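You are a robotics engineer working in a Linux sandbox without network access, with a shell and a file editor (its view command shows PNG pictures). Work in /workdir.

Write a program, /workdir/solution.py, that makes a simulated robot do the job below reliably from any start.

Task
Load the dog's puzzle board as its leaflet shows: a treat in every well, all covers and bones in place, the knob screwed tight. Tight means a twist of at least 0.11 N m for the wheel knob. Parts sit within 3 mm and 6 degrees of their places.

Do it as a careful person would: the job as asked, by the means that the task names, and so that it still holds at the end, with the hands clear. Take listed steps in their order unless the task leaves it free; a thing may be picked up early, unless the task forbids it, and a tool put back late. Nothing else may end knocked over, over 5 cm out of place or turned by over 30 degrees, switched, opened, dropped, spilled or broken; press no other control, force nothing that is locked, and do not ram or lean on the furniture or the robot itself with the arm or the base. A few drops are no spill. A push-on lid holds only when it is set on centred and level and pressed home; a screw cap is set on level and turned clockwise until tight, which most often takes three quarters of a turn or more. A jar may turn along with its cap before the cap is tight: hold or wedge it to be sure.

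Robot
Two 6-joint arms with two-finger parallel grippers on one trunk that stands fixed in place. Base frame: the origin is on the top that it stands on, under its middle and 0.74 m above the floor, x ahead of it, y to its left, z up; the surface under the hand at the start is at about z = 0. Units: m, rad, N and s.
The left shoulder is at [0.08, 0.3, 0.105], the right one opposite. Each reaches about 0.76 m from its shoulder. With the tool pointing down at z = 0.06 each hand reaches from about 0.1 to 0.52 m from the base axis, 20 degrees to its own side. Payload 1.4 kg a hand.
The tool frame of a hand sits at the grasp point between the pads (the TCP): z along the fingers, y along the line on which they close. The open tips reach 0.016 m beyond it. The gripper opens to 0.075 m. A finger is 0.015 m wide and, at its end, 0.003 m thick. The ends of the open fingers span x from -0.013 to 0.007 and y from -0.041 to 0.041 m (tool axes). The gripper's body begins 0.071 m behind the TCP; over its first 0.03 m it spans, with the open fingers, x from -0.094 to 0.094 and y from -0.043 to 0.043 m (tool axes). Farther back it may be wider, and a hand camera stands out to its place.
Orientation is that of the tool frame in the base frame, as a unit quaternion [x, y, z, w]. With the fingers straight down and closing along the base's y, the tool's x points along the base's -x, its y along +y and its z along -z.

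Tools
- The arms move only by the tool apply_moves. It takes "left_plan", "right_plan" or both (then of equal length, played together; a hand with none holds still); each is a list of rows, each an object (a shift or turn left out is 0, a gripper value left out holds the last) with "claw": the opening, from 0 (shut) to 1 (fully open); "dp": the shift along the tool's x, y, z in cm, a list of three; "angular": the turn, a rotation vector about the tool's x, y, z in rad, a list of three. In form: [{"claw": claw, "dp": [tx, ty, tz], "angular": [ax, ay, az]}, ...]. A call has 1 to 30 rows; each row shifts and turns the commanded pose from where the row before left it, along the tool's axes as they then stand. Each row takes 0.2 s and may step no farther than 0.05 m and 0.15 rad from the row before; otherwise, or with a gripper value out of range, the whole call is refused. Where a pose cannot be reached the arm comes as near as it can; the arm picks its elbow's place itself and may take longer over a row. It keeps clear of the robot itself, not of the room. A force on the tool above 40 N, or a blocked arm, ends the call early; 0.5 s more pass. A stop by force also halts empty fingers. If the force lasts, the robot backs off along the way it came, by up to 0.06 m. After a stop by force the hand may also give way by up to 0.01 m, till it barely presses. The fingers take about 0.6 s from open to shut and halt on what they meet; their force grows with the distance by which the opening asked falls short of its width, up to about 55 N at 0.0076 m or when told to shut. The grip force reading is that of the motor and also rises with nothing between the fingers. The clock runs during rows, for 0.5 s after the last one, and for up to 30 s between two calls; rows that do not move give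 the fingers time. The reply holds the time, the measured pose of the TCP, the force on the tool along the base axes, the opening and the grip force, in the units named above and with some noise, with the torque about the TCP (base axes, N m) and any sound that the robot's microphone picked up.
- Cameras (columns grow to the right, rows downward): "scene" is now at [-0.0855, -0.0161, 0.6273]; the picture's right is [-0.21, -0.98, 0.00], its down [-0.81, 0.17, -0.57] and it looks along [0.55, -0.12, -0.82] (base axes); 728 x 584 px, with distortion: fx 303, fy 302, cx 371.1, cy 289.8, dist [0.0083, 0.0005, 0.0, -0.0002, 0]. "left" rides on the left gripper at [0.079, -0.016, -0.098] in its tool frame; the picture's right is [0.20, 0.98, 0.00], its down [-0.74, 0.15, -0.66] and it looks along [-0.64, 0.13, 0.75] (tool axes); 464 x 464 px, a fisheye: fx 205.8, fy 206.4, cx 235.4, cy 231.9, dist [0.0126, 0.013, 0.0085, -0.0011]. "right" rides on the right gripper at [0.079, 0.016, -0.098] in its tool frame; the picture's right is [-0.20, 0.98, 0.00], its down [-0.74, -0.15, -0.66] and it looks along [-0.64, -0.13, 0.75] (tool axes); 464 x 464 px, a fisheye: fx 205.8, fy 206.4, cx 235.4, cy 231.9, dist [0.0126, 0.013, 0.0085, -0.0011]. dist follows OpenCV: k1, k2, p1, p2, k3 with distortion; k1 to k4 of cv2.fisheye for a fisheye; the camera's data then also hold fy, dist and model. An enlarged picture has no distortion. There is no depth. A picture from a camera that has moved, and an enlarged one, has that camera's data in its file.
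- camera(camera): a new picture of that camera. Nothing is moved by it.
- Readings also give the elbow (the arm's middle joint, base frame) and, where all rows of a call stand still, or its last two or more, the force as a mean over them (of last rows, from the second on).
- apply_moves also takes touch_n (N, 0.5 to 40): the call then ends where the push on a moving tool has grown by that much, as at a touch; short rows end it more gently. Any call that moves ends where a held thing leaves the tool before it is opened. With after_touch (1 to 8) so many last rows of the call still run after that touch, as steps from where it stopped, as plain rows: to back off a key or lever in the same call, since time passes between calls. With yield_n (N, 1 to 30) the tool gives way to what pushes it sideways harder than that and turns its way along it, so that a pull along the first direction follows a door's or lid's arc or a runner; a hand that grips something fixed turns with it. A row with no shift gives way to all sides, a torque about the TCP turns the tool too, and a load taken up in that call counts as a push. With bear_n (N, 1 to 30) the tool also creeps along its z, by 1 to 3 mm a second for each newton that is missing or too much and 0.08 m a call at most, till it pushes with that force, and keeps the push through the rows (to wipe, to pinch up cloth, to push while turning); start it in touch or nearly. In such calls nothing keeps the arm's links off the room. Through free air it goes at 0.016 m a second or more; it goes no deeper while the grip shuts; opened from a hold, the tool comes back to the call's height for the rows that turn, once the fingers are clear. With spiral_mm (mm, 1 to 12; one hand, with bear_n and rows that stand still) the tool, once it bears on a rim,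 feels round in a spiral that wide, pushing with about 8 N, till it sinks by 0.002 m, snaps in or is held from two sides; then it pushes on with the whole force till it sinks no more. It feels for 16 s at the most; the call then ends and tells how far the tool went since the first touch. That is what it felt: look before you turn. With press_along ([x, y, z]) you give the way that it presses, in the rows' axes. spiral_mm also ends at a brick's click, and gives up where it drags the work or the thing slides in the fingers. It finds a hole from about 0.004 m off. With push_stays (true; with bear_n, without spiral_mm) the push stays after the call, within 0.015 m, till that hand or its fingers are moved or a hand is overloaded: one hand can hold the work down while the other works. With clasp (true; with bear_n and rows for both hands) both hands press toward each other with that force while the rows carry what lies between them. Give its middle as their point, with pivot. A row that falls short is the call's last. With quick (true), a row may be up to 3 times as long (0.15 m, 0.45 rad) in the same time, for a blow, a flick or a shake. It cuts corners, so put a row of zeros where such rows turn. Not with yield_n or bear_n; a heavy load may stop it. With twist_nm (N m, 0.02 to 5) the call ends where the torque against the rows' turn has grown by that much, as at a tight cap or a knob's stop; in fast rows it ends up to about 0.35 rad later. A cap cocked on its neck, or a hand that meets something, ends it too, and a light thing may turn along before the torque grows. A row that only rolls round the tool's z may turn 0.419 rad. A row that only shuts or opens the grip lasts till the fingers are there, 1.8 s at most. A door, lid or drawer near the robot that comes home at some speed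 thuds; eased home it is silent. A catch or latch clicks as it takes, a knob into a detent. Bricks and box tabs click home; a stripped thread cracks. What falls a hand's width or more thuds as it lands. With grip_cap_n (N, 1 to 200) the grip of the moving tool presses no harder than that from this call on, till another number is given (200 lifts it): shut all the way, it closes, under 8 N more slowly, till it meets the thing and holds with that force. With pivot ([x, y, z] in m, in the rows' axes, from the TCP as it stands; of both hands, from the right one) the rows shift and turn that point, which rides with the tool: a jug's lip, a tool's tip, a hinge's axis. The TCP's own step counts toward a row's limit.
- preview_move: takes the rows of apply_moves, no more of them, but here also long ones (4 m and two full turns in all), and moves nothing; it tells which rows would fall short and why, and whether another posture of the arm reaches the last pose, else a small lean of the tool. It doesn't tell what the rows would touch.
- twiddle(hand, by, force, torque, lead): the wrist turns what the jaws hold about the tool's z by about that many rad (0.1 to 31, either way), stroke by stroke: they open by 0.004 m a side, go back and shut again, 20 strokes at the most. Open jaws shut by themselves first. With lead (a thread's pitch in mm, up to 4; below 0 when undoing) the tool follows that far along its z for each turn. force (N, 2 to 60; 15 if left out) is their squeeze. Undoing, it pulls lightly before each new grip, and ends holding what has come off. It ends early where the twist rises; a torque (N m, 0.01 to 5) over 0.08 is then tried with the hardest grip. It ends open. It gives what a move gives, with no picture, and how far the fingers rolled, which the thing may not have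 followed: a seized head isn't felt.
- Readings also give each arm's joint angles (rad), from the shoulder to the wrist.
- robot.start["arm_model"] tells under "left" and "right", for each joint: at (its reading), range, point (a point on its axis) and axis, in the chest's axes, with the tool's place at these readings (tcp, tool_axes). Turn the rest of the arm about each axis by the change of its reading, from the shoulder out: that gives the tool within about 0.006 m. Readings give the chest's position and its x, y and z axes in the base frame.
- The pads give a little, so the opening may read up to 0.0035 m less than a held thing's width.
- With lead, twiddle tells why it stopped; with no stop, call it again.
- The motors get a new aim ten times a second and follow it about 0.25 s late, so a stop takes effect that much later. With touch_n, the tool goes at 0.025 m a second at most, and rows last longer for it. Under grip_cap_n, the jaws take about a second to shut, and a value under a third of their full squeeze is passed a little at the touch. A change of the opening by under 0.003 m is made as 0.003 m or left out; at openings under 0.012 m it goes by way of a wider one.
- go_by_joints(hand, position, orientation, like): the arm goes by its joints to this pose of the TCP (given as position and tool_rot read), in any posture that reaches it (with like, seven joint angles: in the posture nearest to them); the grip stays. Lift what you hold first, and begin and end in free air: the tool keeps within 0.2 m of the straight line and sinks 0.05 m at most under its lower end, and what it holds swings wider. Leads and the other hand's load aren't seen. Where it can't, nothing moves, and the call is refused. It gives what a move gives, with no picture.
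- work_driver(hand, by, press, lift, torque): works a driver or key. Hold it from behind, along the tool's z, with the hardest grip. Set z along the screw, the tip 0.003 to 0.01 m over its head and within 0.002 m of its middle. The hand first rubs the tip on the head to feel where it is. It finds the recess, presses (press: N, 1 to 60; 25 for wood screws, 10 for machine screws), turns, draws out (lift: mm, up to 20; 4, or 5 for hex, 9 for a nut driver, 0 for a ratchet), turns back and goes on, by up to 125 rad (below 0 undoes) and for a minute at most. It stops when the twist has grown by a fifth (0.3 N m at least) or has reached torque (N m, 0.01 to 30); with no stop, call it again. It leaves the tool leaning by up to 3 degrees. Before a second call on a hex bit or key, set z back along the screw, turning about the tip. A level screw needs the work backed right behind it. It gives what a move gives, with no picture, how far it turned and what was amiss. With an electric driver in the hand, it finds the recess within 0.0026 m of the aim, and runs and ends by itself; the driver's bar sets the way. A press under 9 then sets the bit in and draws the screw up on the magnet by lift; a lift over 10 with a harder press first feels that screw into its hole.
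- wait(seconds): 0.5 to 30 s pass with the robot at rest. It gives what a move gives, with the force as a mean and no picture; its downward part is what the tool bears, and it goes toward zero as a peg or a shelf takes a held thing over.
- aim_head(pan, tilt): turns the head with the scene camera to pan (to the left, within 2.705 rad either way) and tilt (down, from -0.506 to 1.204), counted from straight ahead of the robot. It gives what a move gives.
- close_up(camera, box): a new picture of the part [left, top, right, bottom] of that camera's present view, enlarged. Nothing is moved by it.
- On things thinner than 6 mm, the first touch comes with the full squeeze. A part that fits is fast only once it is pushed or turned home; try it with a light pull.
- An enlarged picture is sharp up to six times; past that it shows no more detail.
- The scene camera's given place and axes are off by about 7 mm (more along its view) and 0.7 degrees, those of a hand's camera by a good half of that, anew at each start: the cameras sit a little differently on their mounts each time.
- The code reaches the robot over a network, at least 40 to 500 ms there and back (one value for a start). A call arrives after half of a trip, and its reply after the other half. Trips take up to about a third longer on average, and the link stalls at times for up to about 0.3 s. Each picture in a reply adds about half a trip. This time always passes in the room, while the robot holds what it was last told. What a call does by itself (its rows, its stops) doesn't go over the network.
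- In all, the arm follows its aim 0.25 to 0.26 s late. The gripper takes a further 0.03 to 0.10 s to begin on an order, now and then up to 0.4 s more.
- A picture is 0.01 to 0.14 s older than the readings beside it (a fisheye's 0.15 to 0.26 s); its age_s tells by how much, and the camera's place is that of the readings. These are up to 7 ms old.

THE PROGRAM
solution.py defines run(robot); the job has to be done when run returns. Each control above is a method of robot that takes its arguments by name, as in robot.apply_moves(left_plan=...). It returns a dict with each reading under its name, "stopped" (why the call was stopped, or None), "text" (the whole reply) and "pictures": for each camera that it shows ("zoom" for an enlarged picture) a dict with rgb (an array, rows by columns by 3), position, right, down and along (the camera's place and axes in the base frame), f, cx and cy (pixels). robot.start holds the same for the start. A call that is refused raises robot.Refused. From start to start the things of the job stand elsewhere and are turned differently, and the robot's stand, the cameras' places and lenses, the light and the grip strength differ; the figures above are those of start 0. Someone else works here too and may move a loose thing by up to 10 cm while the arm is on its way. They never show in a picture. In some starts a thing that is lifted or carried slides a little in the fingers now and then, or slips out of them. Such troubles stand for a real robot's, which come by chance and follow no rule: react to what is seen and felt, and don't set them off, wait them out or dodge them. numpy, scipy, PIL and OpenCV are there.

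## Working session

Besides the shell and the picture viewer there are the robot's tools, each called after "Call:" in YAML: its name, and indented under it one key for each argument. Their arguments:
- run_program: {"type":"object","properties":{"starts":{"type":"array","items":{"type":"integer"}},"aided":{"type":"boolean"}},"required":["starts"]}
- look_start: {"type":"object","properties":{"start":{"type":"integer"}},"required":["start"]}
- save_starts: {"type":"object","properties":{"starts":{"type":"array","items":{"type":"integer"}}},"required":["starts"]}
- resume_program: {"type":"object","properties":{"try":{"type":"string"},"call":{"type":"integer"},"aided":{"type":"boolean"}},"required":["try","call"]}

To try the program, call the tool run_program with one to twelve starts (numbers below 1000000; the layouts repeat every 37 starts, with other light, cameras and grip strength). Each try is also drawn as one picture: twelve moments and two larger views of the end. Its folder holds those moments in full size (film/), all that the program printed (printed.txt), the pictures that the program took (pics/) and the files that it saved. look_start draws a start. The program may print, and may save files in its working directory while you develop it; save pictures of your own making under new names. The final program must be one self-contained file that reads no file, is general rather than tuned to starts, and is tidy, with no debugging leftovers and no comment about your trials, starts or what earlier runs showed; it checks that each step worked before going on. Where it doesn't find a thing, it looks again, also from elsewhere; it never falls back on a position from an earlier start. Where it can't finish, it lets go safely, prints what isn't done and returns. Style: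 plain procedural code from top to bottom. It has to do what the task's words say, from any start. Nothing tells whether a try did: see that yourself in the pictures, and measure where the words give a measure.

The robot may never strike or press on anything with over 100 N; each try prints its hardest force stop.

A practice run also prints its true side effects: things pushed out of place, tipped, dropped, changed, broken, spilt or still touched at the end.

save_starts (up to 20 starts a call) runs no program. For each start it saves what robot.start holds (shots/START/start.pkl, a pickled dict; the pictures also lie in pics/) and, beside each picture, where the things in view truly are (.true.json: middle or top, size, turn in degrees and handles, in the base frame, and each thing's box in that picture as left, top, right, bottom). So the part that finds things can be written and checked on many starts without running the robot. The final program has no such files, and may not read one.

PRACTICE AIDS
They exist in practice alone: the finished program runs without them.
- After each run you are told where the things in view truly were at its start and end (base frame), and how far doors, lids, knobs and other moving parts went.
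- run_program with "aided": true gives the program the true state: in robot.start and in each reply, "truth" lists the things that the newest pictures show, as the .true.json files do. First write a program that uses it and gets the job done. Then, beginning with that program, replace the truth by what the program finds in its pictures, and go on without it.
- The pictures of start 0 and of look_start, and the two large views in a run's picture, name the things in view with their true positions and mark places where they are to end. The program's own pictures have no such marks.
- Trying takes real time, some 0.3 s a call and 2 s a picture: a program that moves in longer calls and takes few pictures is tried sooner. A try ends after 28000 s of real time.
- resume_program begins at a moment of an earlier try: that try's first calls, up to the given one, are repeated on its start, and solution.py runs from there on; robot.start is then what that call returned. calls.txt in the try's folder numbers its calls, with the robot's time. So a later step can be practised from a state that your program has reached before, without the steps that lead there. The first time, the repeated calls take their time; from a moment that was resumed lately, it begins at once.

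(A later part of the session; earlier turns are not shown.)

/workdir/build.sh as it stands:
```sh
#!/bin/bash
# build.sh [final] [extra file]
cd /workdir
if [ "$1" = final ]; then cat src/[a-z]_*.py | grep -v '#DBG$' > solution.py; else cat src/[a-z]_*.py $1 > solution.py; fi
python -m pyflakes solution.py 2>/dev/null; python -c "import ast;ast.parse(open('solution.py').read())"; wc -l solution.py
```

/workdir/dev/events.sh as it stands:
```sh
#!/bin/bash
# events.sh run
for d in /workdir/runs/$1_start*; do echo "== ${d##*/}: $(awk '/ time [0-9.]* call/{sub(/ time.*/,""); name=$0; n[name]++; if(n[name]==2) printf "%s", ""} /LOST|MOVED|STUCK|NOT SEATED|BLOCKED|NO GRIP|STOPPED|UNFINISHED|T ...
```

Call:
run_program:
  starts: [33,61,36,4096,7777,9001,34,1017,70,98,113,126]
  aided: true

```text
start 33: the program ran to its end; ended at 1227 s after 751 calls; force stops 0; side effects: none; picture: runs/042_start33/film.png
truly, at the start (base frame, m): puzzle board middle [0.385, 0.073, 0.033], turned -89.0 degrees; dog treat middle [0.292, 0.34, 0.01], turned -74.0 degrees; dog treat middle [0.33, 0.38, 0.01], turned -51.0 degrees; dog treat middle [0.315, 0.432, 0.01], turned -28.0 degrees; dog treat middle [0.261, 0.445, 0.01], turned -5.0 degrees; dog treat middle [0.223, 0.405, 0.01], turned 18.0 degrees; dog treat middle [0.239, 0.353, 0.01], turned 41.0 degrees; dog treat middle [0.277, 0.392, 0.01], turned 64.0 degrees; puzzle wheel middle [0.549, -0.327, 0.011], turned 3.0 degrees; hiding cup middle [0.547, 0.272, 0.021], turned 78.0 degrees; hiding cup middle [0.319, -0.214, 0.021], turned -106.0 degrees; puzzle slider middle [0.29, -0.327, 0.014], turned 97.0 degrees; locking bone middle [0.177, -0.198, 0.011], turned 101.0 degrees; puzzle slider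 middle [0.204, -0.077, 0.014], turned -129.0 degrees; locking bone middle [0.172, -0.296, 0.011], turned 59.0 degrees; wheel knob middle [0.524, -0.067, 0.011], turned -1.0 degrees
truly, at the end (base frame, m): puzzle board middle [0.385, 0.073, 0.033], turned -89.0 degrees; dog treat middle [0.411, 0.006, 0.018], turned 152.0 degrees; dog treat middle [0.412, -0.052, 0.018], turned -175.0 degrees; puzzle wheel middle [0.384, 0.165, 0.044], turned -90.0 degrees; hiding cup middle [0.343, 0.064, 0.047], turned 67.0 degrees; hiding cup middle [0.427, 0.066, 0.047], turned -176.0 degrees; puzzle slider middle [0.414, -0.053, 0.04], turned 91.0 degrees; locking bone middle [0.36, 0.004, 0.037], turned 91.0 degrees; puzzle slider middle [0.411, 0.006, 0.04], turned 91.0 degrees; locking bone middle [0.36, -0.053, 0.037], turned 91.0 degrees; wheel knob middle [0.383, 0.165, 0.066], turned 34.0 degrees

start 61: the program ran to its end; ended at 1055 s after 666 calls; force stops 0; side effects: none; picture: runs/042_start61/film.png
truly, at the start (base frame, m): puzzle board middle [0.309, 0.093, 0.033], turned -88.0 degrees; dog treat middle [0.283, 0.405, 0.01], turned -75.0 degrees; dog treat middle [0.322, 0.444, 0.01], turned -52.0 degrees; dog treat middle [0.307, 0.497, 0.01], turned -29.0 degrees; dog treat middle [0.254, 0.511, 0.01], turned -6.0 degrees; dog treat middle [0.216, 0.472, 0.01], turned 17.0 degrees; dog treat middle [0.23, 0.419, 0.01], turned 40.0 degrees; dog treat middle [0.269, 0.458, 0.01], turned 63.0 degrees; puzzle wheel middle [0.519, -0.203, 0.011], turned 136.0 degrees; hiding cup middle [0.462, 0.32, 0.021], turned 118.0 degrees; hiding cup middle [0.449, 0.068, 0.021], turned -159.0 degrees; puzzle slider middle [0.36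, -0.321, 0.014], turned -8.0 degrees; locking bone middle [0.278, -0.174, 0.011], turned -103.0 degrees; puzzle slider middle [0.242, -0.282, 0.014], turned -142.0 degrees; locking bone middle [0.047, -0.117, 0.011], turned -168.0 degrees; wheel knob middle [0.151, 0.01, 0.011], turned -37.0 degrees
truly, at the end (base frame, m): puzzle board middle [0.309, 0.093, 0.033], turned -88.0 degrees; puzzle wheel middle [0.305, 0.186, 0.044], turned -89.0 degrees; hiding cup middle [0.35, 0.086, 0.047], turned 119.0 degrees; hiding cup middle [0.266, 0.083, 0.047], turned -179.0 degrees; puzzle slider middle [0.338, 0.026, 0.04], turned 92.0 degrees; locking bone middle [0.286, -0.032, 0.037], turned -88.0 degrees; puzzle slider middle [0.34, -0.031, 0.04], turned -88.0 degrees; locking bone middle [0.285, 0.025, 0.037], turned 92.0 degrees; wheel knob middle [0.306, 0.185, 0.066], turned 52.0 degrees

start 36: the program ran to its end; ended at 1390 s after 656 calls; force stops 0; side effects: none; picture: runs/042_start36/film.png
truly, at the start (base frame, m): puzzle board middle [0.36, -0.04, 0.033], turned -90.0 degrees; dog treat middle [0.324, 0.247, 0.01], turned -109.0 degrees; dog treat middle [0.378, 0.258, 0.01], turned -86.0 degrees; dog treat middle [0.396, 0.31, 0.01], turned -63.0 degrees; dog treat middle [0.36, 0.352, 0.01], turned -40.0 degrees; dog treat middle [0.306, 0.341, 0.01], turned -17.0 degrees; dog treat middle [0.288, 0.289, 0.01], turned 6.0 degrees; dog treat middle [0.342, 0.3, 0.01], turned 29.0 degrees; puzzle wheel middle [0.468, -0.38, 0.011], turned -164.0 degrees; hiding cup middle [0.561, 0.285, 0.021], turned -42.0 degrees; hiding cup middle [0.173, -0.134, 0.021], turned 27.0 degrees; puzzle slider middle [0.361, -0.253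, 0.014], turned -65.0 degrees; locking bone middle [0.141, -0.216, 0.011], turned -157.0 degrees; puzzle slider middle [0.527, -0.178, 0.014], turned 132.0 degrees; locking bone middle [0.328, -0.393, 0.011], turned -101.0 degrees; wheel knob middle [0.288, -0.285, 0.011], turned -2.0 degrees
truly, at the end (base frame, m): puzzle board middle [0.36, -0.04, 0.033], turned -90.0 degrees; dog treat middle [0.387, -0.168, 0.018], turned 25.0 degrees; dog treat middle [0.386, -0.106, 0.018], turned -122.0 degrees; puzzle wheel middle [0.36, 0.053, 0.044], turned -90.0 degrees; hiding cup middle [0.318, -0.049, 0.047], turned -85.0 degrees; hiding cup middle [0.402, -0.048, 0.047], turned -5.0 degrees; puzzle slider middle [0.386, -0.107, 0.04], turned -90.0 degrees; locking bone middle [0.333, -0.165, 0.037], turned 90.0 degrees; puzzle slider middle [0.386, -0.166, 0.04], turned -88.0 degrees; locking bone middle [0.333, -0.108, 0.037], turned -90.0 degrees; wheel knob middle [0.36, 0.052, 0.066], turned 76.0 degrees

start 4096: the program ran to its end; ended at 1191 s after 820 calls; force stops 0; side effects: none; picture: runs/042_start4096/film.png
truly, at the start (base frame, m): puzzle board middle [0.333, 0.073, 0.033], turned -93.0 degrees; dog treat middle [0.271, 0.339, 0.01], turned -113.0 degrees; dog treat middle [0.326, 0.346, 0.01], turned -90.0 degrees; dog treat middle [0.348, 0.397, 0.01], turned -67.0 degrees; dog treat middle [0.315, 0.441, 0.01], turned -44.0 degrees; dog treat middle [0.26, 0.434, 0.01], turned -21.0 degrees; dog treat middle [0.238, 0.383, 0.01], turned 2.0 degrees; dog treat middle [0.293, 0.39, 0.01], turned 25.0 degrees; puzzle wheel middle [0.265, -0.332, 0.011], turned 122.0 degrees; hiding cup middle [0.498, 0.1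, 0.021], turned 18.0 degrees; hiding cup middle [0.482, -0.007, 0.021], turned -90.0 degrees; puzzle slider middle [0.193, -0.132, 0.014], turned -9.0 degrees; locking bone middle [0.446, -0.222, 0.011], turned -141.0 degrees; puzzle slider middle [0.17, 0.047, 0.014], turned 13.0 degrees; locking bone middle [0.51, -0.117, 0.011], turned -19.0 degrees; wheel knob middle [0.486, -0.324, 0.011], turned 112.0 degrees
truly, at the end (base frame, m): puzzle board middle [0.333, 0.073, 0.033], turned -93.0 degrees; dog treat middle [0.29, 0.066, 0.018], turned -73.0 degrees; dog treat middle [0.353, -0.053, 0.018], turned -139.0 degrees; dog treat middle [0.355, 0.005, 0.018], turned -135.0 degrees; puzzle wheel middle [0.339, 0.165, 0.044], turned -93.0 degrees; hiding cup middle [0.374, 0.063, 0.047], turned 2.0 degrees; hiding cup middle [0.29, 0.068, 0.047], turned -65.0 degrees; puzzle slider middle [0.353, -0.055, 0.04], turned -93.0 degrees; locking bone middle [0.303, 0.006, 0.037], turned -93.0 degrees; puzzle slider middle [0.356, 0.004, 0.04], turned -93.0 degrees; locking bone middle [0.301, -0.052, 0.037], turned 87.0 degrees; wheel knob middle [0.338, 0.164, 0.066], turned -162.0 degrees

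start 7777: the program ran to its end; ended at 1245 s after 712 calls; force stops 0; side effects: none; picture: runs/042_start7777/film.png
truly, at the start (base frame, m): puzzle board middle [0.36, -0.09, 0.033], turned -90.0 degrees; dog treat middle [0.374, 0.16, 0.01], turned -93.0 degrees; dog treat middle [0.423, 0.184, 0.01], turned -70.0 degrees; dog treat middle [0.426, 0.239, 0.01], turned -47.0 degrees; dog treat middle [0.38, 0.269, 0.01], turned -24.0 degrees; dog treat middle [0.331, 0.245, 0.01], turned -1.0 degrees; dog treat middle [0.328, 0.19, 0.01], turned 22.0 degrees; dog treat middle [0.377, 0.214, 0.01], turned 45.0 degrees; puzzle wheel middle [0.617, -0.444, 0.011], turned 33.0 degrees; hiding cup middle [0.5, -0.093, 0.021], turned -175.0 degrees; hiding cup middle [0.191, -0.021, 0.021], turned 45.0 degrees; puzzle slider middle [0.453, -0.389, 0.014], turned -18.0 degrees; locking bone middle [0.333, -0.561, 0.011], turned 144.0 degrees; puzzle slider middle [0.19, -0.327, 0.014], turned 77.0 degrees; locking bone middle [0.16, -0.254, 0.011], turned -16.0 degrees; wheel knob middle [0.478, -0.218, 0.011], turned 1.0 degrees
truly, at the end (base frame, m): puzzle board middle [0.36, -0.09, 0.033], turned -90.0 degrees; dog treat middle [0.317, -0.098, 0.018], turned 24.0 degrees; dog treat middle [0.402, -0.098, 0.018], turned 63.0 degrees; dog treat middle [0.385, -0.156, 0.018], turned -34.0 degrees; puzzle wheel middle [0.361, 0.002, 0.044], turned -89.0 degrees; hiding cup middle [0.319, -0.099, 0.047], turned -174.0 degrees; hiding cup middle [0.402, -0.097, 0.047], turned 37.0 degrees; puzzle slider middle [0.387, -0.157, 0.04], turned 91.0 degrees; locking bone middle [0.332, -0.158, 0.037], turned 90.0 degrees; puzzle slider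 middle [0.387, -0.215, 0.04], turned 90.0 degrees; locking bone middle [0.333, -0.216, 0.037], turned -90.0 degrees; wheel knob middle [0.36, 0.002, 0.066], turned 71.0 degrees

start 9001: the program ran to its end; ended at 1223 s after 840 calls; force stops 0; side effects: none; picture: runs/042_start9001/film.png
truly, at the start (base frame, m): puzzle board middle [0.36, 0.01, 0.033], turned -90.0 degrees; dog treat middle [0.311, 0.275, 0.01], turned -77.0 degrees; dog treat middle [0.351, 0.312, 0.01], turned -54.0 degrees; dog treat middle [0.339, 0.366, 0.01], turned -31.0 degrees; dog treat middle [0.286, 0.382, 0.01], turned -8.0 degrees; dog treat middle [0.246, 0.344, 0.01], turned 15.0 degrees; dog treat middle [0.259, 0.291, 0.01], turned 38.0 degrees; dog treat middle [0.299, 0.328, 0.01], turned 61.0 degrees; puzzle wheel middle [0.578, -0.328, 0.011], turned -94.0 degrees; hiding cup middle [0.523, -0.088, 0.021], turned 85.0 degrees; hiding cup middle [0.516, 0.339, 0.021], turned 169.0 degrees; puzzle slider middle [0.314, -0.334, 0.014], turned -62.0 degrees; locking bone middle [0.44, -0.224, 0.011], turned -176.0 degrees; puzzle slider middle [0.179, -0.146, 0.014], turned 60.0 degrees; locking bone middle [0.412, -0.429, 0.011], turned -35.0 degrees; wheel knob middle [0.234, -0.302, 0.011], turned 86.0 degrees
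truly, at the end (base frame, m): puzzle board middle [0.305, 0.022, 0.033], turned -93.0 degrees; dog treat middle [0.327, -0.047, 0.018], turned -170.0 degrees; dog treat middle [0.261, 0.017, 0.018], turned 59.0 degrees; puzzle wheel middle [0.31, 0.114, 0.044], turned -94.0 degrees; hiding cup middle [0.263, 0.017, 0.047], turned 103.0 degrees; hiding cup middle [0.347, 0.012, 0.047], turned 131.0 degrees; puzzle slider middle [0.326, -0.105, 0.04], turned -93.0 degrees; locking bone middle [0.273, -0.103, 0.037], turned -93.0 degrees; puzzle slider middle [0.328, -0.048, 0.04], turned -93.0 degrees; locking bone middle [0.275, -0.044, 0.037], turned 87.0 degrees; wheel knob middle [0.309, 0.114, 0.066], turned 92.0 degrees

start 34: the program ran to its end; ended at 1411 s after 704 calls; force stops 0; side effects: none; picture: runs/042_start34/film.png
truly, at the start (base frame, m): puzzle board middle [0.254, 0.078, 0.033], turned 7.0 degrees; dog treat middle [0.277, 0.344, 0.01], turned -104.0 degrees; dog treat middle [0.33, 0.359, 0.01], turned -81.0 degrees; dog treat middle [0.344, 0.412, 0.01], turned -58.0 degrees; dog treat middle [0.304, 0.451, 0.01], turned -35.0 degrees; dog treat middle [0.251, 0.436, 0.01], turned -12.0 degrees; dog treat middle [0.238, 0.383, 0.01], turned 11.0 degrees; dog treat middle [0.291, 0.397, 0.01], turned 34.0 degrees; puzzle wheel middle [0.541, -0.293, 0.011], turned 132.0 degrees; hiding cup middle [0.527, -0.021, 0.021], turned 0.0 degrees; hiding cup middle [0.504, 0.199, 0.021], turned -124.0 degrees; puzzle slider middle [0.093, -0.166, 0.014], turned -62.0 degrees; locking bone middle [0.305, -0.219, 0.011], turned -50.0 degrees; puzzle slider middle [0.363, -0.081, 0.014], turned -163.0 degrees; locking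 bone middle [0.308, -0.366, 0.011], turned -106.0 degrees; wheel knob middle [0.351, -0.293, 0.011], turned -119.0 degrees
truly, at the end (base frame, m): puzzle board middle [0.254, 0.078, 0.033], turned 8.0 degrees; dog treat middle [0.374, 0.119, 0.018], turned -37.0 degrees; puzzle wheel middle [0.163, 0.066, 0.044], turned 7.0 degrees; hiding cup middle [0.268, 0.038, 0.047], turned 29.0 degrees; hiding cup middle [0.257, 0.12, 0.047], turned -134.0 degrees; puzzle slider middle [0.376, 0.121, 0.04], turned -172.0 degrees; locking bone middle [0.382, 0.067, 0.037], turned 7.0 degrees; puzzle slider middle [0.318, 0.114, 0.04], turned -172.0 degrees; locking bone middle [0.324, 0.061, 0.037], turned -172.0 degrees; wheel knob middle [0.163, 0.066, 0.066], turned -35.0 degrees

start 1017: the program ran to its end; ended at 1112 s after 718 calls; force stops 0; side effects: none; picture: runs/042_start1017/film.png
truly, at the start (base frame, m): puzzle board middle [0.31, 0.01, 0.033], turned -90.0 degrees; dog treat middle [0.346, 0.273, 0.01], turned -88.0 degrees; dog treat middle [0.393, 0.302, 0.01], turned -65.0 degrees; dog treat middle [0.392, 0.357, 0.01], turned -42.0 degrees; dog treat middle [0.343, 0.383, 0.01], turned -19.0 degrees; dog treat middle [0.297, 0.354, 0.01], turned 4.0 degrees; dog treat middle [0.298, 0.299, 0.01], turned 27.0 degrees; dog treat middle [0.345, 0.328, 0.01], turned 50.0 degrees; puzzle wheel middle [0.352, -0.288, 0.011], turned 0.0 degrees; hiding cup middle [0.089, 0.058, 0.021], turned -16.0 degrees; hiding cup middle [0.116, -0.016, 0.021], turned 85.0 degrees; puzzle slider middle [0.468, 0.058, 0.014], turned -130.0 degrees; locking bone middle [0.446, -0.174, 0.011], turned -91.0 degrees; locking bone middle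 [0.22, -0.252, 0.011], turned -178.0 degrees; wheel knob middle [0.113, -0.103, 0.011], turned 77.0 degrees; treat tray middle [0.345, 0.328, 0.005], turned -88.0 degrees
truly, at the end (base frame, m): puzzle board middle [0.31, 0.011, 0.033], turned -90.0 degrees; dog treat middle [0.337, -0.114, 0.018], turned -123.0 degrees; puzzle wheel middle [0.309, 0.103, 0.044], turned -92.0 degrees; hiding cup middle [0.268, 0.002, 0.047], turned 25.0 degrees; hiding cup middle [0.353, 0.003, 0.047], turned 86.0 degrees; puzzle slider middle [0.337, -0.057, 0.04], turned -90.0 degrees; locking bone middle [0.283, -0.057, 0.037], turned -90.0 degrees; puzzle slider middle [0.337, -0.115, 0.04], turned -90.0 degrees; locking bone middle [0.283, -0.115, 0.037], turned -90.0 degrees; wheel knob middle [0.309, 0.103, 0.066], turned 73.0 degrees

start 70: the program ran to its end; ended at 1156 s after 692 calls; force stops 0; side effects: none; picture: runs/042_start70/film.png
truly, at the start (base frame, m): puzzle board middle [0.385, 0.073, 0.033], turned -89.0 degrees; dog treat middle [0.292, 0.34, 0.01], turned -74.0 degrees; dog treat middle [0.33, 0.38, 0.01], turned -51.0 degrees; dog treat middle [0.315, 0.432, 0.01], turned -28.0 degrees; dog treat middle [0.261, 0.445, 0.01], turned -5.0 degrees; dog treat middle [0.223, 0.405, 0.01], turned 18.0 degrees; dog treat middle [0.239, 0.353, 0.01], turned 41.0 degrees; dog treat middle [0.277, 0.392, 0.01], turned 64.0 degrees; puzzle wheel middle [0.549, -0.327, 0.011], turned 3.0 degrees; hiding cup middle [0.547, 0.272, 0.021], turned 78.0 degrees; hiding cup middle [0.319, -0.214, 0.021], turned -106.0 degrees; puzzle slider middle [0.29, -0.327, 0.014], turned 97.0 degrees; locking bone middle [0.177, -0.198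, 0.011], turned 101.0 degrees; puzzle slider middle [0.204, -0.077, 0.014], turned -129.0 degrees; locking bone middle [0.172, -0.296, 0.011], turned 59.0 degrees; wheel knob middle [0.524, -0.067, 0.011], turned -1.0 degrees
truly, at the end (base frame, m): puzzle board middle [0.385, 0.073, 0.033], turned -89.0 degrees; dog treat middle [0.342, 0.063, 0.018], turned -75.0 degrees; dog treat middle [0.412, -0.051, 0.018], turned -98.0 degrees; dog treat middle [0.411, 0.006, 0.018], turned -27.0 degrees; puzzle wheel middle [0.384, 0.164, 0.044], turned -89.0 degrees; hiding cup middle [0.426, 0.066, 0.047], turned -84.0 degrees; hiding cup middle [0.342, 0.064, 0.047], turned -166.0 degrees; puzzle slider middle [0.413, -0.053, 0.04], turned 90.0 degrees; locking bone middle [0.36, 0.005, 0.037], turned 91.0 degrees; puzzle slider middle [0.412, 0.006, 0.04], turned 90.0 degrees; locking bone middle [0.359, -0.053, 0.037], turned 92.0 degrees; wheel knob middle [0.384, 0.165, 0.066], turned 37.0 degrees

start 98: the program ran to its end; ended at 1096 s after 692 calls; force stops 0; side effects: none; picture: runs/042_start98/film.png
truly, at the start (base frame, m): puzzle board middle [0.309, 0.093, 0.033], turned -88.0 degrees; dog treat middle [0.283, 0.405, 0.01], turned -75.0 degrees; dog treat middle [0.322, 0.444, 0.01], turned -52.0 degrees; dog treat middle [0.307, 0.497, 0.01], turned -29.0 degrees; dog treat middle [0.254, 0.511, 0.01], turned -6.0 degrees; dog treat middle [0.216, 0.472, 0.01], turned 17.0 degrees; dog treat middle [0.23, 0.419, 0.01], turned 40.0 degrees; dog treat middle [0.269, 0.458, 0.01], turned 63.0 degrees; puzzle wheel middle [0.519, -0.203, 0.011], turned 136.0 degrees; hiding cup middle [0.462, 0.32, 0.021], turned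 118.0 degrees; hiding cup middle [0.449, 0.068, 0.021], turned -159.0 degrees; puzzle slider middle [0.36, -0.321, 0.014], turned -8.0 degrees; locking bone middle [0.278, -0.174, 0.011], turned -103.0 degrees; puzzle slider middle [0.242, -0.282, 0.014], turned -142.0 degrees; locking bone middle [0.047, -0.117, 0.011], turned -168.0 degrees; wheel knob middle [0.151, 0.01, 0.011], turned -37.0 degrees
truly, at the end (base frame, m): puzzle board middle [0.309, 0.093, 0.033], turned -88.0 degrees; puzzle wheel middle [0.305, 0.186, 0.044], turned -88.0 degrees; hiding cup middle [0.351, 0.087, 0.047], turned 119.0 degrees; hiding cup middle [0.267, 0.085, 0.047], turned -128.0 degrees; puzzle slider middle [0.338, 0.027, 0.04], turned 92.0 degrees; locking bone middle [0.287, -0.033, 0.037], turned -88.0 degrees; puzzle slider middle [0.34, -0.032, 0.04], turned -88.0 degrees; locking bone middle [0.284, 0.024, 0.037], turned 91.0 degrees; wheel knob middle [0.306, 0.185, 0.066], turned -35.0 degrees

start 113: the program ran to its end; ended at 1365 s after 769 calls; force stops 0; side effects: none; picture: runs/042_start113/film.png
truly, at the start (base frame, m): puzzle board middle [0.282, 0.036, 0.033], turned 72.0 degrees; dog treat middle [0.427, 0.29, 0.01], turned -94.0 degrees; dog treat middle [0.476, 0.314, 0.01], turned -71.0 degrees; dog treat middle [0.48, 0.369, 0.01], turned -48.0 degrees; dog treat middle [0.435, 0.4, 0.01], turned -25.0 degrees; dog treat middle [0.385, 0.376, 0.01], turned -2.0 degrees; dog treat middle [0.381, 0.321, 0.01], turned 21.0 degrees; dog treat middle [0.431, 0.345, 0.01], turned 44.0 degrees; puzzle wheel middle [0.495, -0.215, 0.011], turned -90.0 degrees; hiding cup middle [0.501, 0.054, 0.021], turned 104.0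 degrees; hiding cup middle [0.29, -0.199, 0.021], turned 143.0 degrees; puzzle slider middle [0.084, -0.108, 0.014], turned 51.0 degrees; locking bone middle [0.359, -0.289, 0.011], turned -36.0 degrees; puzzle slider middle [0.181, -0.267, 0.014], turned -127.0 degrees; locking bone middle [0.506, -0.345, 0.011], turned -49.0 degrees; wheel knob middle [0.503, -0.075, 0.011], turned 70.0 degrees
truly, at the end (base frame, m): puzzle board middle [0.282, 0.036, 0.033], turned 72.0 degrees; dog treat middle [0.279, 0.111, 0.018], turned 118.0 degrees; dog treat middle [0.294, 0.161, 0.018], turned 71.0 degrees; puzzle wheel middle [0.254, -0.051, 0.044], turned 72.0 degrees; hiding cup middle [0.325, 0.032, 0.047], turned 111.0 degrees; hiding cup middle [0.244, 0.058, 0.047], turned 108.0 degrees; puzzle slider middle [0.277, 0.11, 0.04], turned -107.0 degrees; locking bone middle [0.329, 0.093, 0.037], turned 72.0 degrees; puzzle slider middle [0.295, 0.165, 0.04], turned 72.0 degrees; locking bone middle [0.346, 0.149, 0.037], turned 72.0 degrees; wheel knob middle [0.254, -0.051, 0.066], turned 104.0 degrees

start 126: the program ran to its end; ended at 1329 s after 714 calls; force stops 0; side effects: none; picture: runs/042_start126/film.png
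truly, at the start (base frame, m): puzzle board middle [0.36, 0.16, 0.033], turned -90.0 degrees; dog treat middle [0.359, 0.432, 0.01], turned -119.0 degrees; dog treat middle [0.414, 0.432, 0.01], turned -96.0 degrees; dog treat middle [0.441, 0.48, 0.01], turned -73.0 degrees; dog treat middle [0.413, 0.528, 0.01], turned -50.0 degrees; dog treat middle [0.358, 0.527, 0.01], turned -27.0 degrees; dog treat middle [0.331, 0.479, 0.01], turned -4.0 degrees; dog treat middle [0.386, 0.48, 0.01], turned 19.0 degrees; puzzle wheel middle [0.146, -0.127, 0.011], turned 83.0 degrees; hiding cup middle [0.496, 0.259, 0.021], turned 110.0 degrees; hiding cup middle [0.54, 0.113, 0.021], turned 4.0 degrees; puzzle slider middle [0.102, 0.131, 0.014], turned 21.0 degrees; locking bone middle [0.507, -0.008, 0.011], turned 157.0 degrees; puzzle slider middle [0.433, -0.153, 0.014], turned 150.0 degrees; locking bone middle [0.167, 0.076, 0.011], turned 0.0 degrees; wheel knob middle [0.506, -0.178, 0.011], turned 165.0 degrees
truly, at the end (base frame, m): puzzle board middle [0.36, 0.16, 0.033], turned -90.0 degrees; puzzle wheel middle [0.36, 0.252, 0.044], turned -89.0 degrees; hiding cup middle [0.402, 0.152, 0.047], turned 99.0 degrees; hiding cup middle [0.318, 0.153, 0.047], turned 2.0 degrees; puzzle slider middle [0.387, 0.091, 0.04], turned 90.0 degrees; locking bone middle [0.334, 0.033, 0.037], turned 90.0 degrees; puzzle slider middle [0.387, 0.035, 0.04], turned -90.0 degrees; locking bone middle [0.333, 0.091, 0.037], turned -90.0 degrees; wheel knob middle [0.36, 0.252, 0.066], turned 158.0 degrees
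```

```bash
cd /workdir && cp dev/final_036.py solution.py && sed -i 's/UNFINISHED|TEXT/UNFINISHED|TEXT|SHORT|UNJAM|NO PRESS|NO LINE/' dev/events.sh && dev/events.sh 042 200; cat runs/042_*/printed.txt; for d in runs/042_*; do echo $d $(grep stroke $d/log.txt | tail -1 | cut -c1-90); done
```

```text
== 042_start1017: 
   knob: STOPPED apply_moves 743.7 stopped in row 18 (left hand): the torque grew by the amount asked; the commanded pose is now the measured one
   rounds: slider 2 x2
== 042_start113: 
   treat 2: MOVED treat [48.45 27.41 1.37]
   knob: STOPPED apply_moves 871.2 stopped in row 30 (right hand): the torque grew by the amount asked; the commanded pose is now the measured one
   slider 1: STUCK slider 1
   rounds: treat 2 x2
== 042_start126: 
   knob: STOPPED apply_moves 842.7 stopped in row 13 (left hand): the torque grew by the amount asked; the commanded pose is now the measured one
   slider 1: STUCK slider 1
   rounds: knob x2
== 042_start33: 
   treat 2: MOVED treat [-13.29 53.93 0.65]
   knob: STOPPED apply_moves 836.0 stopped in row 6 (left hand): the torque grew by the amount asked; the commanded pose is now the measured one
   rounds: wheel x2 treat 2 x2 knob x2
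== 042_start34: 
   knob: STOPPED apply_moves 893.0 stopped in row 6 (right hand): the torque grew by the amount asked; the commanded pose is now the measured one
   slider 2: STUCK slider 2
   rounds:
== 042_start36: 
   knob: STOPPED apply_moves 942.4 stopped in row 15 (right hand): the torque grew by the amount asked; the commanded pose is now the measured one
   slider 2: STUCK slider 2
   rounds: treat 7 x2
== 042_start4096: 
   wheel: STOPPED apply_moves 364.1 stopped in row 8 (right hand): the held thing left the tool; the commanded pose is now the measured one
   wheel: LOST wheel 0.0 [ 253.91 -338.42 46.85]
   knob: STOPPED apply_moves 809.5 stopped in row 16 (left hand): the torque grew by the amount asked; the commanded pose is now the measured one
      2    slider 1: NOT SEATED slider 1
   rounds: wheel x3 slider 1 x2 knob x2
== 042_start61: 
   knob: STOPPED apply_moves 748.1 stopped in row 13 (left hand): the torque grew by the amount asked; the commanded pose is now the measured one
   rounds: wheel x2 knob x2
== 042_start70: 
   knob: STOPPED apply_moves 822.5 stopped in row 6 (left hand): the torque grew by the amount asked; the commanded pose is now the measured one
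   rounds: wheel x2 knob x2
== 042_start7777: 
   knob: STOPPED apply_moves 931.2 stopped in row 6 (right hand): the torque grew by the amount asked; the commanded pose is now the measured one
   rounds: wheel x2 treat 6 x2 treat 7 x2
== 042_start9001: 
   knob: STOPPED apply_moves 827.9 stopped in row 11 (right hand): the torque grew by the amount asked; the commanded pose is now the measured one
   cup 1: STOPPED apply_moves 866.0 stopped in row 8 (left hand): the held thing left the tool; the commanded pose is now the measured one
   cup 1: LOST cup 0.01 [524.03 340.18 46.22]
      2    slider 2: NOT SEATED slider 2
   bone 1: NO GRIP bone
   rounds: bone 1 x2 slider 2 x2 cup 1 x2
== 042_start98: 
   knob: STOPPED apply_moves 734.1 stopped in row 24 (left hand): the torque grew by the amount asked; the commanded pose is now the measured one
   cup 2: MOVED cup [ 6.44 -79.09 3.41]
   slider 2: STUCK slider 2
   rounds: bone 1 x2 wheel x2 cup 2 x2
runs/042_start1017 stroke 5 of 60 turns 6.03 felt 0.25 0.24 [1.1, -1.4, 0.4] vs [-0.7, 5.4, 0.1, 0.0]
runs/042_start113 stroke 10 of 60 turns 6.1 felt 0.32 0.23 [1.0, 0.8, 0.5] vs [-3.1, 7.4, -0.2, 0.0]
runs/042_start126 stroke 25 of 60 turns 6.19 felt 0.35 0.22 [-1.9, 0.6, 0.2] vs [7.9, -5.4, 0.4, 0.0]
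runs/042_start33 stroke 5 of 60 turns 6.1 felt 0.32 0.24 [0.3, -0.5, 0.3] vs [7.8, -8.8, -0.6, 0.0]
runs/042_start34 stroke 25 of 60 turns 6.21 felt 0.32 0.25 [-0.3, 1.8, 1.0] vs [-6.8, 3.9, 0.0, 0.0]
runs/042_start36 stroke 20 of 60 turns 6.06 felt 0.3 0.24 [-1.7, -2.7, -0.2] vs [-6.1, -7.6, -0.4, 0.0
runs/042_start4096 stroke 15 of 60 turns 6.06 felt 0.33 0.25 [-1.1, 0.0, -0.6] vs [6.9, -13.1, -0.7, 0.0
runs/042_start61 stroke 25 of 60 turns 6.15 felt 0.26 0.23 [0.9, -0.4, 0.0] vs [7.9, 1.2, 0.1, 0.0]
runs/042_start70 stroke 5 of 60 turns 6.08 felt 0.29 0.25 [0.1, -0.1, 0.0] vs [6.5, -9.3, -0.0, 0.0]
runs/042_start7777 stroke 25 of 60 turns 6.1 felt 0.29 0.25 [-1.8, -1.0, -0.1] vs [-8.5, -1.4, 0.1, 0.0]
runs/042_start9001 stroke 5 of 60 turns 6.06 felt 0.24 0.21 [0.6, 0.8, -0.4] vs [6.4, 1.2, 0.9, 0.0]
runs/042_start98 stroke 25 of 60 turns 6.11 felt 0.34 0.25 [0.2, 1.2, -0.2] vs [6.7, 0.5, -0.1, 0.0]
```

```bash
cd /workdir && awk '/^slider 1 time/{f=1} /^slider 2 time/{f=0} f' runs/042_start4096/log.txt | grep -v "settle\|  miss \[.*\] \[" | cut -c1-170; echo ......; awk '/^slider 2 time/{f=1} /^bone 2 time/{f=0} f' runs/042_start9001/log.txt | grep -v "settle\|  miss \[.*\] \[" | cut -c1-170
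```

```text
slider 1 time 899.7 call 575
  plan slider right 0.12 tilt 0.0 turn 80.0 from [171.38  40.71   2.75] via False
    travel right risk 0.0 height 0.06 in 0.0
    spot slider right [173.38  39.71] 0.0 fit 1.0 vs [3.1, -6.6, 1.3, -2.1]
    near look 1.0 [ 0.14 -0.49  0.37] vs [3.3, -7.1, 1.7, -2.1]
    gripped 15.7 19.6
    travel right risk 0.0 height 0.12 in 0.0
      board 241 260 [ 0.19  0.5   0.63 -0.07  0.24 -0.11]
      held 0.98 [ 0.08 -0.11 -0.39  0.15 -0.52 -0.12]
     miss [ 0.62 -2.46 15.86  0.44 -0.14  0.03]
      board 214 218 [ 0.49  0.28  0.85 -0.01  0.21 -0.1 ]
      held 1.0 [-0.23 -0.12 -0.23  0.05 -0.69  0.1 ]
     miss [ 0.27 -0.54 -2.    0.37 -0.23  0.12]
      board 213 217 [-0.41  0.12  0.96  0.06  0.09 -0.04]
      held 0.99 [-0.04  0.06  0.09  0.03 -0.13  0.05]
     miss [ 0.93 -0.29 -1.12 -0.04 -0.09 -0.02]
      board 222 227 [0.25 0.05 0.69 0.03 0.16 0.06]
      held 1.0 [-0.02 -0.03  0.03  0.1  -0.03  0.02]
     miss [-0.31  0.85 -0.06  0.16  0.17 -0.06]
      board 215 219 [ 0.01 -0.14  1.11 -0.05  0.14  0.04]
      held 0.98 [-0.02 -0.01  0.05  0.08 -0.03  0.04]
     miss [ 0.1   0.59 -0.99  0.05  0.04  0.06]
      pressed [-0.07 -0.41  5.97] [1.2, 1.5, 1.5]
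      board 199 213 [-0.21 -0.12  0.87 -0.    0.16 -0.05]
      held search 0.5 0.95
      held 0.95 [ 0.5   0.22  0.21 -0.71  1.35 -0.13]
     miss [ 0.71 -0.05  0.71  0.26  0.58  0.09]
      pressed [-3.83 -1.01  1.66] [-2.0, 0.0, -0.6]
      pressed [-5.37  0.21  1.4 ] [-2.0, -1.2, 1.3]
      pressed [-8.03  0.07  1.45] [-3.1, -0.9, 0.2]
      pressed [-7.22  0.1   1.97] [0.3, 1.4, 1.5]
      pressed [-9.23 -0.05  1.69] [-3.5, 0.2, 0.2]
      pressed [-7.77 -0.01  1.38] [-0.3, 1.3, 0.5]
      pressed [-9.35 -0.17  1.6 ] [-1.7, 1.6, 0.7]
      pressed [-10.14   0.07   1.42] [-3.9, -0.1, 1.1]
     slid 22.54 of 53.37
      pressed [7.12 0.55 0.52] [3.3, 0.6, 0.6]
      pressed [ 4.83  0.69 -0.08] [2.1, 1.3, 1.1]
      pressed [ 3.14  0.66 -0.11] [2.2, 1.8, 1.2]
      pressed [ 1.91  0.89 -0.13] [0.9, 0.9, -0.2]
     slid 21.16 of -21.65
      board 263 277 [-0.24 -0.6   0.34 -0.07  0.05  0.18]
     check right slider 1 0.89 [  0.03 -53.71   5.05  -3.94  -1.54  -0.12] vs [-0.7, -9.6, 5.5, -2.0]
   NOT SEATED slider 1
slider 1 time 982.8 call 644
  plan slider right 0.23 tilt 0.0 turn -110.0 from [304.29  -4.63  31.05] via False
    travel right risk 0.25 height 0.06 in 0.0
      board 460 505 [-0.89 -0.52  0.28  0.12 -0.07  0.19]
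     check right slider 1 1.0 [  0.41 -51.21   0.69  -2.25  -1.15   0.9 ] vs [1.3, -9.5, 0.9, -0.8]
   NOT SEATED slider 1
    near look 0.98 [-1.58  0.74 -1.52] vs [-0.3, -8.7, -0.8, -0.8]
    gripped 16.0 20.2
      board 414 454 [ 0.77  0.25  0.55  0.04 -0.14 -0.18]
      held 0.88 [-1.31 -0.69  1.3  -0.59  1.2  -0.46]
     miss [-0.5   1.71 31.93 -1.15 -1.43  0.72]
      board 352 427 [-0.42 -0.16  0.53  0.17  0.03  0.16]
      held 0.96 [-0.69  0.55  1.13 -0.67  0.73 -0.21]
     miss [-0.05  1.13  2.12  1.27  0.26 -0.24]
      board 351 414 [ 0.61  0.97  0.92  0.06 -0.06 -0.16]
      held 1.0 [-0.06  0.13  0.23 -0.31  0.12 -0.28]
     miss [-0.84 -1.1  -1.62  0.05  0.37 -0.04]
      board 356 422 [ 0.33  0.5   0.76  0.14 -0.02 -0.15]
      held 1.0 [-0.06 -0.03 -0.04 -0.08 -0.1   0.  ]
     miss [-0.76 -0.66  0.81 -0.16  0.1   0.01]
      board 350 411 [-0.68 -1.21  0.58  0.06  0.05  0.22]
      held 0.96 [-0.06  0.07  0.11 -0.09 -0.05 -0.04]
     miss [ 0.84  1.69  0.06  0.1  -0.12 -0.11]
      board 345 410 [-0.34 -0.16  1.06  0.23  0.07 -0.02]
      held 1.0 [ 0.05 -0.04 -0.11  0.02  0.03 -0.01]
     miss [-0.29 -0.09  0.02  0.01  0.18 -0.  ]
      pressed [-0.96  0.27  6.52] [-0.2, -0.8, 2.6]
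      board 354 398 [-0.11 -0.34  1.    0.08  0.1   0.02]
      held 0.98 [ 0.26 -0.06  0.07 -0.09 -0.22 -0.15]
     miss [ 0.04 -0.92  1.65  0.31  0.36 -0.03]
      pressed [-1.99 -0.65  0.55] [-2.1, -0.8, 0.1]
      pressed [-2.29 -0.4   0.76] [-1.4, -1.9, -0.2]
      pressed [-2.2  -0.56  0.77] [-1.4, -1.2, 1.2]
      pressed [-1.58 -0.47  0.6 ] [-1.3, -1.7, -0.5]
      pressed [ 0.17 -0.81  0.61] [-2.1, -1.3, 0.4]
      pressed [-1.22 -0.6   0.52] [-2.3, -1.4, -0.9]
     slid 56.01 of 53.97
      board 385 413 [ 0.57  0.27  0.46  0.06 -0.03 -0.14]
     covers 1.0 [ 0.   -0.31  0.   -0.   -0.   -0.23]
     check right slider 1 1.0 [ 0.   -0.31  0.    0.    0.    0.  ] vs [1.1, -13.1, 0.5, -2.0]
......
slider 2 time 1050.5 call 689
  plan slider right 0.0 tilt 0.0 turn -90.0 from [ 324.67 -334.13    1.22] via False
    travel right risk 0.0 height 0.06 in 0.0
    spot slider right [ 326.67 -335.13] 0.0 fit 1.0 vs [13.1, -1.6, 0.6, 0.1]
    near look 0.99 [ 0.08 -0.05 -0.45] vs [13.2, -1.7, 0.2, 0.2]
    gripped 15.8 16.9
    travel right risk 0.0 height 0.09 in 0.0
      board 248 254 [ 0.49  0.08 -0.43  0.1  -0.15  0.18]
      held 1.0 [ 0.59 -0.71 -0.95  0.3  -0.3   0.06]
     miss [-0.72 -2.27 16.03 -0.81 -0.3   0.27]
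      board 227 237 [ 0.36  0.51 -0.28  0.15 -0.15 -0.02]
      held 1.0 [-0.4   0.26  0.54 -0.12  0.22  0.04]
     miss [-0.31  0.25  0.31  0.27  0.25  0.1 ]
      pressed [0.3  0.87 6.62] [2.3, 0.4, 4.6]
      board 199 213 [ 0.27 -0.18 -0.5   0.04 -0.07 -0.09]
      held 0.94 [ 0.76 -0.59 -1.05  0.13 -0.57  0.15]
     miss [ 0.54  0.86  1.37  0.15 -0.17  0.2 ]
      pressed [-4.13 -0.43  1.03] [-2.7, -0.1, 0.3]
      pressed [-8.79 -0.39  1.35] [-2.0, 0.3, 0.3]
      pressed [-9.75 -0.86  1.27] [-2.0, 0.1, 0.9]
     slid 7.71 of 53.41
      pressed [ 3.54  0.5  -0.13] [1.8, 1.0, 1.5]
      pressed [ 1.98  0.35 -0.32] [1.8, 0.0, 0.2]
     slid 10.4 of -6.56
      board 252 271 [ 0.66 -0.26 -0.24 -0.16  0.13  0.06]
     check right slider 2 1.0 [ -0.89 -59.12   3.34   4.87   0.86  -0.11] vs [6.8, 0.5, 3.3, 1.5]
   NOT SEATED slider 2
slider 2 time 1092.8 call 726
  plan slider right 0.0 tilt 0.0 turn 90.0 from [ 275.79 -101.53   29.34] via False
    travel right risk 0.0 height 0.06 in 0.0
      board 391 407 [ 0.16  1.6   0.38  0.11  0.02 -0.15]
     check right slider 2 0.99 [ -0.84 -59.61   3.36   4.37   0.76  -0.21] vs [7.9, 0.4, 3.6, 1.3]
   NOT SEATED slider 2
    near look 0.88 [-0.47 -0.18 -0.57] vs [7.4, 0.2, 2.8, 1.3]
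    gripped 15.8 15.9
      board 268 273 [ 0.08 -0.44 -0.17 -0.05  0.12  0.02]
      held 0.91 [ 2.73 -0.65 -1.41  0.39 -0.16  0.1 ]
     miss [ 0.55 -3.84 35.06  4.34  0.8  -0.23]
      board 226 233 [ 0.35 -0.01 -0.47 -0.14  0.2  -0.18]
      held 0.9 [-0.02  0.03 -0.19  0.07  1.25 -0.05]
     miss [ 0.06 -0.18 -0.93 -1.12 -0.09  0.31]
      pressed [-1.63  0.3   7.49] [1.7, 0.5, 4.1]
      board 187 202 [-0.94 -0.69 -0.36 -0.18  0.11  0.23]
      held search 0.79 0.83
      held 0.79 [-0.85  0.1   1.24 -0.29  0.82  0.89]
     miss [ 0.46 -1.82  1.67 -0.62  0.59 -0.13]
      pressed [-1.81 -0.19  1.05] [-1.7, 0.2, 0.7]
      pressed [-2.49  0.44  1.06] [-2.2, -1.0, -0.3]
      pressed [-1.95 -0.39  0.78] [-1.3, -1.2, -0.4]
      pressed [-1.69  0.48  0.8 ] [-0.7, -0.7, 0.6]
      pressed [-1.62  0.27  1.13] [-1.6, -1.2, -0.5]
      pressed [-0.83  0.85  1.04] [-3.2, -0.4, 0.2]
      pressed [-5.4   0.31  1.35] [-1.5, 0.7, 1.5]
     slid 54.96 of 54.87
      board 374 392 [ 0.51  0.25 -0.22 -0.05  0.16 -0.06]
     covers 0.98 [-0.    0.34  0.04  0.04  0.02  0.16]
     check right slider 2 1.0 [0. 0. 0. 0. 0. 0.] vs [9.5, 0.0, -0.2, 0.5]
bone 1 time 1136.1 call 764
  plan bone right 0.22 tilt 0.0 turn -0.0 from [ 451.32 -224.52   -0.53] via False
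    travel right risk 0.0 height 0.06 in 0.0
    spot bone right [ 450.12 -222.92] 0.0 fit 0.99 vs [11.4, 0.9, 0.3, 0.5]
    near look 1.0 [ 0.03  0.13 -0.03] vs [11.5, 1.0, 0.3, 0.6]
   NO GRIP bone
bone 1 time 1146.9 call 773
  plan bone right 0.22 tilt 0.0 turn 180.0 from [ 424.81 -429.9    -0.57] via False
    travel right risk 0.0 height 0.08 in 0.0
    spot bone right [ 426.41 -428.3 ] 0.0 fit 1.0 vs [14.9, 0.2, -0.6, 0.6]
    near look 1.0 [ 0.54  0.56 -0.23] vs [15.4, 0.8, -0.9, 0.7]
    gripped 50.4 16.7
    travel right risk 0.0 height 0.1 in 0.0
      board 234 237 [-0.26 -1.13 -0.1   0.01  0.07  0.31]
      held 0.99 [-0.   -0.68 -0.    0.25  0.5   0.12]
     miss [ 1.08 -0.56 19.6   0.44 -0.56 -0.03]
      board 227 254 [ 0.67  1.07 -0.27  0.03  0.1  -0.39]
      held 0.97 [ 0.03  0.03 -0.02  0.06  0.09  0.08]
     miss [-0.81 -1.29 -0.8  -0.28 -0.36  0.38]
      board 227 234 [-0.14 -0.18 -0.07 -0.03  0.2  -0.02]
      held 0.96 [-0.03  0.01  0.09  0.1   0.05  0.07]
     miss [ 0.79  0.08 -1.04 -0.39 -0.26  0.08]
      pressed [1.38 0.65 6.6 ] [1.8, 1.8, 3.1]
      board 205 207 [-0.46 -0.39 -0.41  0.14  0.18  0.14]
      held 0.99 [ 0.02 -0.01 -0.07 -0.1   0.18 -0.03]
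     miss [-0.24  2.48  0.91  0.34  0.21  0.06]
     centre
      board 228 242 [ 0.2   0.05 -0.48  0.13  0.05  0.06]
     check right bone 1 0.92 [ 0.24  0.4   0.64  0.09 -0.26 -0.14] vs [9.4, -1.0, 0.2, 0.5]
```

```bash
cd /workdir && for r in 113 126 34 36 98; do echo "=== $r"; grep -B22 -A0 STUCK runs/042_start$r/log.txt | grep "plan\|     miss\|pressed\|held" | grep -v "  miss \[.*\] \[" | cut -c1-120 | tail -14; done
```

```text
=== 113
     miss [-0.18  0.    0.18  0.37  0.05  0.03]
      pressed [ 0.9   0.75 12.9 ] [-0.4, -1.3, 3.2]
      held 1.0 [ 0.14 -0.01  0.33 -0.03  0.06  0.01]
     miss [-1.52  0.76  7.55  0.74  0.8   0.04]
      pressed [-0.05 -0.73 13.62] [-2.3, -2.8, 3.9]
      held 1.0 [ 0.38  0.93  0.35  0.39 -1.16 -0.94]
     miss [-0.04 -0.    6.43  1.29  1.14  0.22]
      pressed [-1.45  0.41 13.77] [-2.8, -2.3, 3.3]
      held 1.0 [ 0.42  1.31  0.6   0.48 -0.83 -1.97]
     miss [-0.78 -2.09  5.7   0.58  1.11  0.27]
      pressed [ 1.94 -0.37 13.14] [-1.7, -2.5, 3.6]
      held search 0.83 0.95
      held 0.95 [ 0.18 -0.31  2.95  7.07  0.78 -0.71]
     miss [ 0.19  4.11  8.22  3.13 -5.73 -0.93]
=== 126
      held 1.0 [ 0.26  0.54  0.38  3.93 -1.86 -0.31]
     miss [ 1.37  1.03  6.76 -0.27 -3.3  -0.56]
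      pressed [ 2.44 -3.34 12.02] [1.5, 0.2, 5.2]
      held search 0.34 0.95
      held 0.95 [-0.56 -0.44  1.2  -5.87  4.91 -0.59]
     miss [-7.05 -1.99  5.84 -0.19  8.4  -0.72]
      pressed [ 2.48  1.05 13.63] [-0.6, 1.1, 5.6]
      held search 0.79 0.98
      held 0.98 [ 0.35  0.71  0.89  5.96 -3.01 -0.1 ]
     miss [ 3.43 -2.84  6.06 -0.4  -5.72 -0.11]
      pressed [ 0.6  -2.6  12.78] [0.3, -0.4, 6.0]
      held search 0.31 0.94
      held 0.94 [-0.57 -0.8   1.26 -6.95  4.81 -0.57]
     miss [-7.08 -0.1   5.76 -0.19  9.19 -0.69]
=== 34
      held 0.98 [ 0.01  0.03  0.12 -0.04  0.03  0.05]
     miss [-0.35 -0.09 -0.31  0.03  0.03 -0.12]
      pressed [ 0.2   2.92 12.25] [1.9, 0.4, 5.1]
      held 0.93 [ 0.34  0.35 -0.11 -0.01  0.04 -0.15]
     miss [ 1.51  3.6   7.06  1.37 -0.91 -0.1 ]
      pressed [-1.    1.83 14.2 ] [-1.6, -2.6, 1.6]
      held 0.99 [ 0.37 -1.1   0.77 -0.13  0.6   1.8 ]
     miss [-0.39  3.65  6.82  1.93 -0.57  0.32]
      pressed [-1.05  0.8  14.11] [-2.0, -1.9, 2.4]
      held 0.99 [ 0.21 -1.45  1.3  -0.22  0.21  3.58]
     miss [ 0.01  1.34  7.89  1.72 -0.23  0.03]
      pressed [ 0.72 -1.49 13.84] [-1.2, -2.4, 3.2]
      held 0.95 [ 0.12 -1.81  1.53 -0.28  0.46  4.71]
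     miss [ 1.24 -1.5   5.2   1.37 -0.4  -0.48]
=== 36
     miss [-0.35 -0.37 -0.19  0.01  0.11 -0.08]
      pressed [ 0.74  0.85 11.88] [0.2, -0.4, 6.1]
      held 0.98 [ 0.11  0.38  0.28  0.7  -0.34 -0.07]
     miss [-0.55  1.05  7.12  0.83  0.3  -0.19]
      pressed [-0.5  -1.03 12.59] [-1.8, -0.8, 8.1]
      held 0.93 [ 0.41  0.96  1.03  0.92 -2.19 -0.18]
     miss [ 1.02 -0.28  5.77  0.6   0.18  0.49]
      pressed [ 1.07  0.44 13.39] [-1.3, -1.1, 9.6]
      held 0.87 [ 0.82  1.16  0.57  0.67 -2.16 -0.42]
     miss [-0.94  1.32  5.75  0.86  0.7   0.17]
      pressed [ 0.19  0.27 13.05] [-1.2, -1.6, 7.7]
      held search 0.83 0.98
      held 0.98 [ 0.59  0.55  0.27  4.29 -4.08  0.78]
     miss [-2.87  0.86  5.44  1.09  6.69  0.88]
=== 98
     miss [ 0.44  0.02 -0.27  0.23  0.04  0.08]
      pressed [ 1.03  1.44 12.7 ] [0.8, 1.0, 7.0]
      held 0.96 [-0.14 -0.02  0.21 -0.07  0.15  0.  ]
     miss [ 1.46 -1.06  7.3  -0.18 -1.08 -0.13]
      pressed [-1.28  0.13 13.29] [-0.8, -2.4, 5.4]
      held 0.92 [-0.34 -0.9   1.19 -0.99 -0.1   0.98]
     miss [ 0.45  0.77  5.95 -0.3  -1.01 -0.14]
      pressed [-0.23  0.26 14.11] [-1.8, -1.7, 6.5]
      held 0.91 [-0.64 -0.97  1.63 -1.04 -0.79  1.06]
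     miss [ 0.83  0.    5.68 -0.68 -1.14  0.09]
      pressed [-1.17  0.02 13.62] [-0.8, -1.7, 6.7]
      held search 0.76 0.97
      held 0.97 [-0.34 -0.33  1.27 -4.37  0.37  0.41]
     miss [-1.35  1.35  6.79 -0.47  3.35  0.68]
```

```bash
cd /workdir && cp -r src /tmp/src_042 && python - <<'EOF'
import numpy as np
r=np.random.default_rng(5)
for _ in range(3):
    lay=r.permutation(37); s=[int(l+37*r.integers(300,26000)) for l in lay]
    print(s[:12]); print(s[12:24]); print(s[24:36]); print(s[36:])
EOF
./build.sh
```

```text
[528810, 862612, 851646, 840457, 302536, 28711, 751053, 683846, 744227, 12217, 47098, 489767]
[329813, 426325, 896681, 204370, 513181, 320109, 291585, 777706, 156795, 311992, 124054, 152823]
[278343, 675288, 562194, 437632, 172329, 770805, 771612, 235042, 67862, 315171, 149939, 771682]
[505124]
[769851, 816072, 372904, 38965, 689343, 113570, 593551, 173759, 905903, 655370, 954096, 597743]
[699235, 368621, 780221, 118498, 156446, 353659, 688978, 472779, 817076, 906374, 392622, 414243]
[537189, 624881, 467020, 583669, 922561, 709052, 312834, 415566, 393432, 154084, 11971, 764173]
[410661]
[893639, 462361, 857153, 191722, 468004, 341130, 443522, 22432, 645325, 338912, 827708, 213655]
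[331842, 54587, 765759, 518904, 390465, 883114, 576015, 927610, 712346, 567907, 487832, 203130]
[667958, 763183, 674170, 403434, 16515, 709563, 48213, 775515, 152815, 302555, 214231, 525049]
[204347]
2316 solution.py
```

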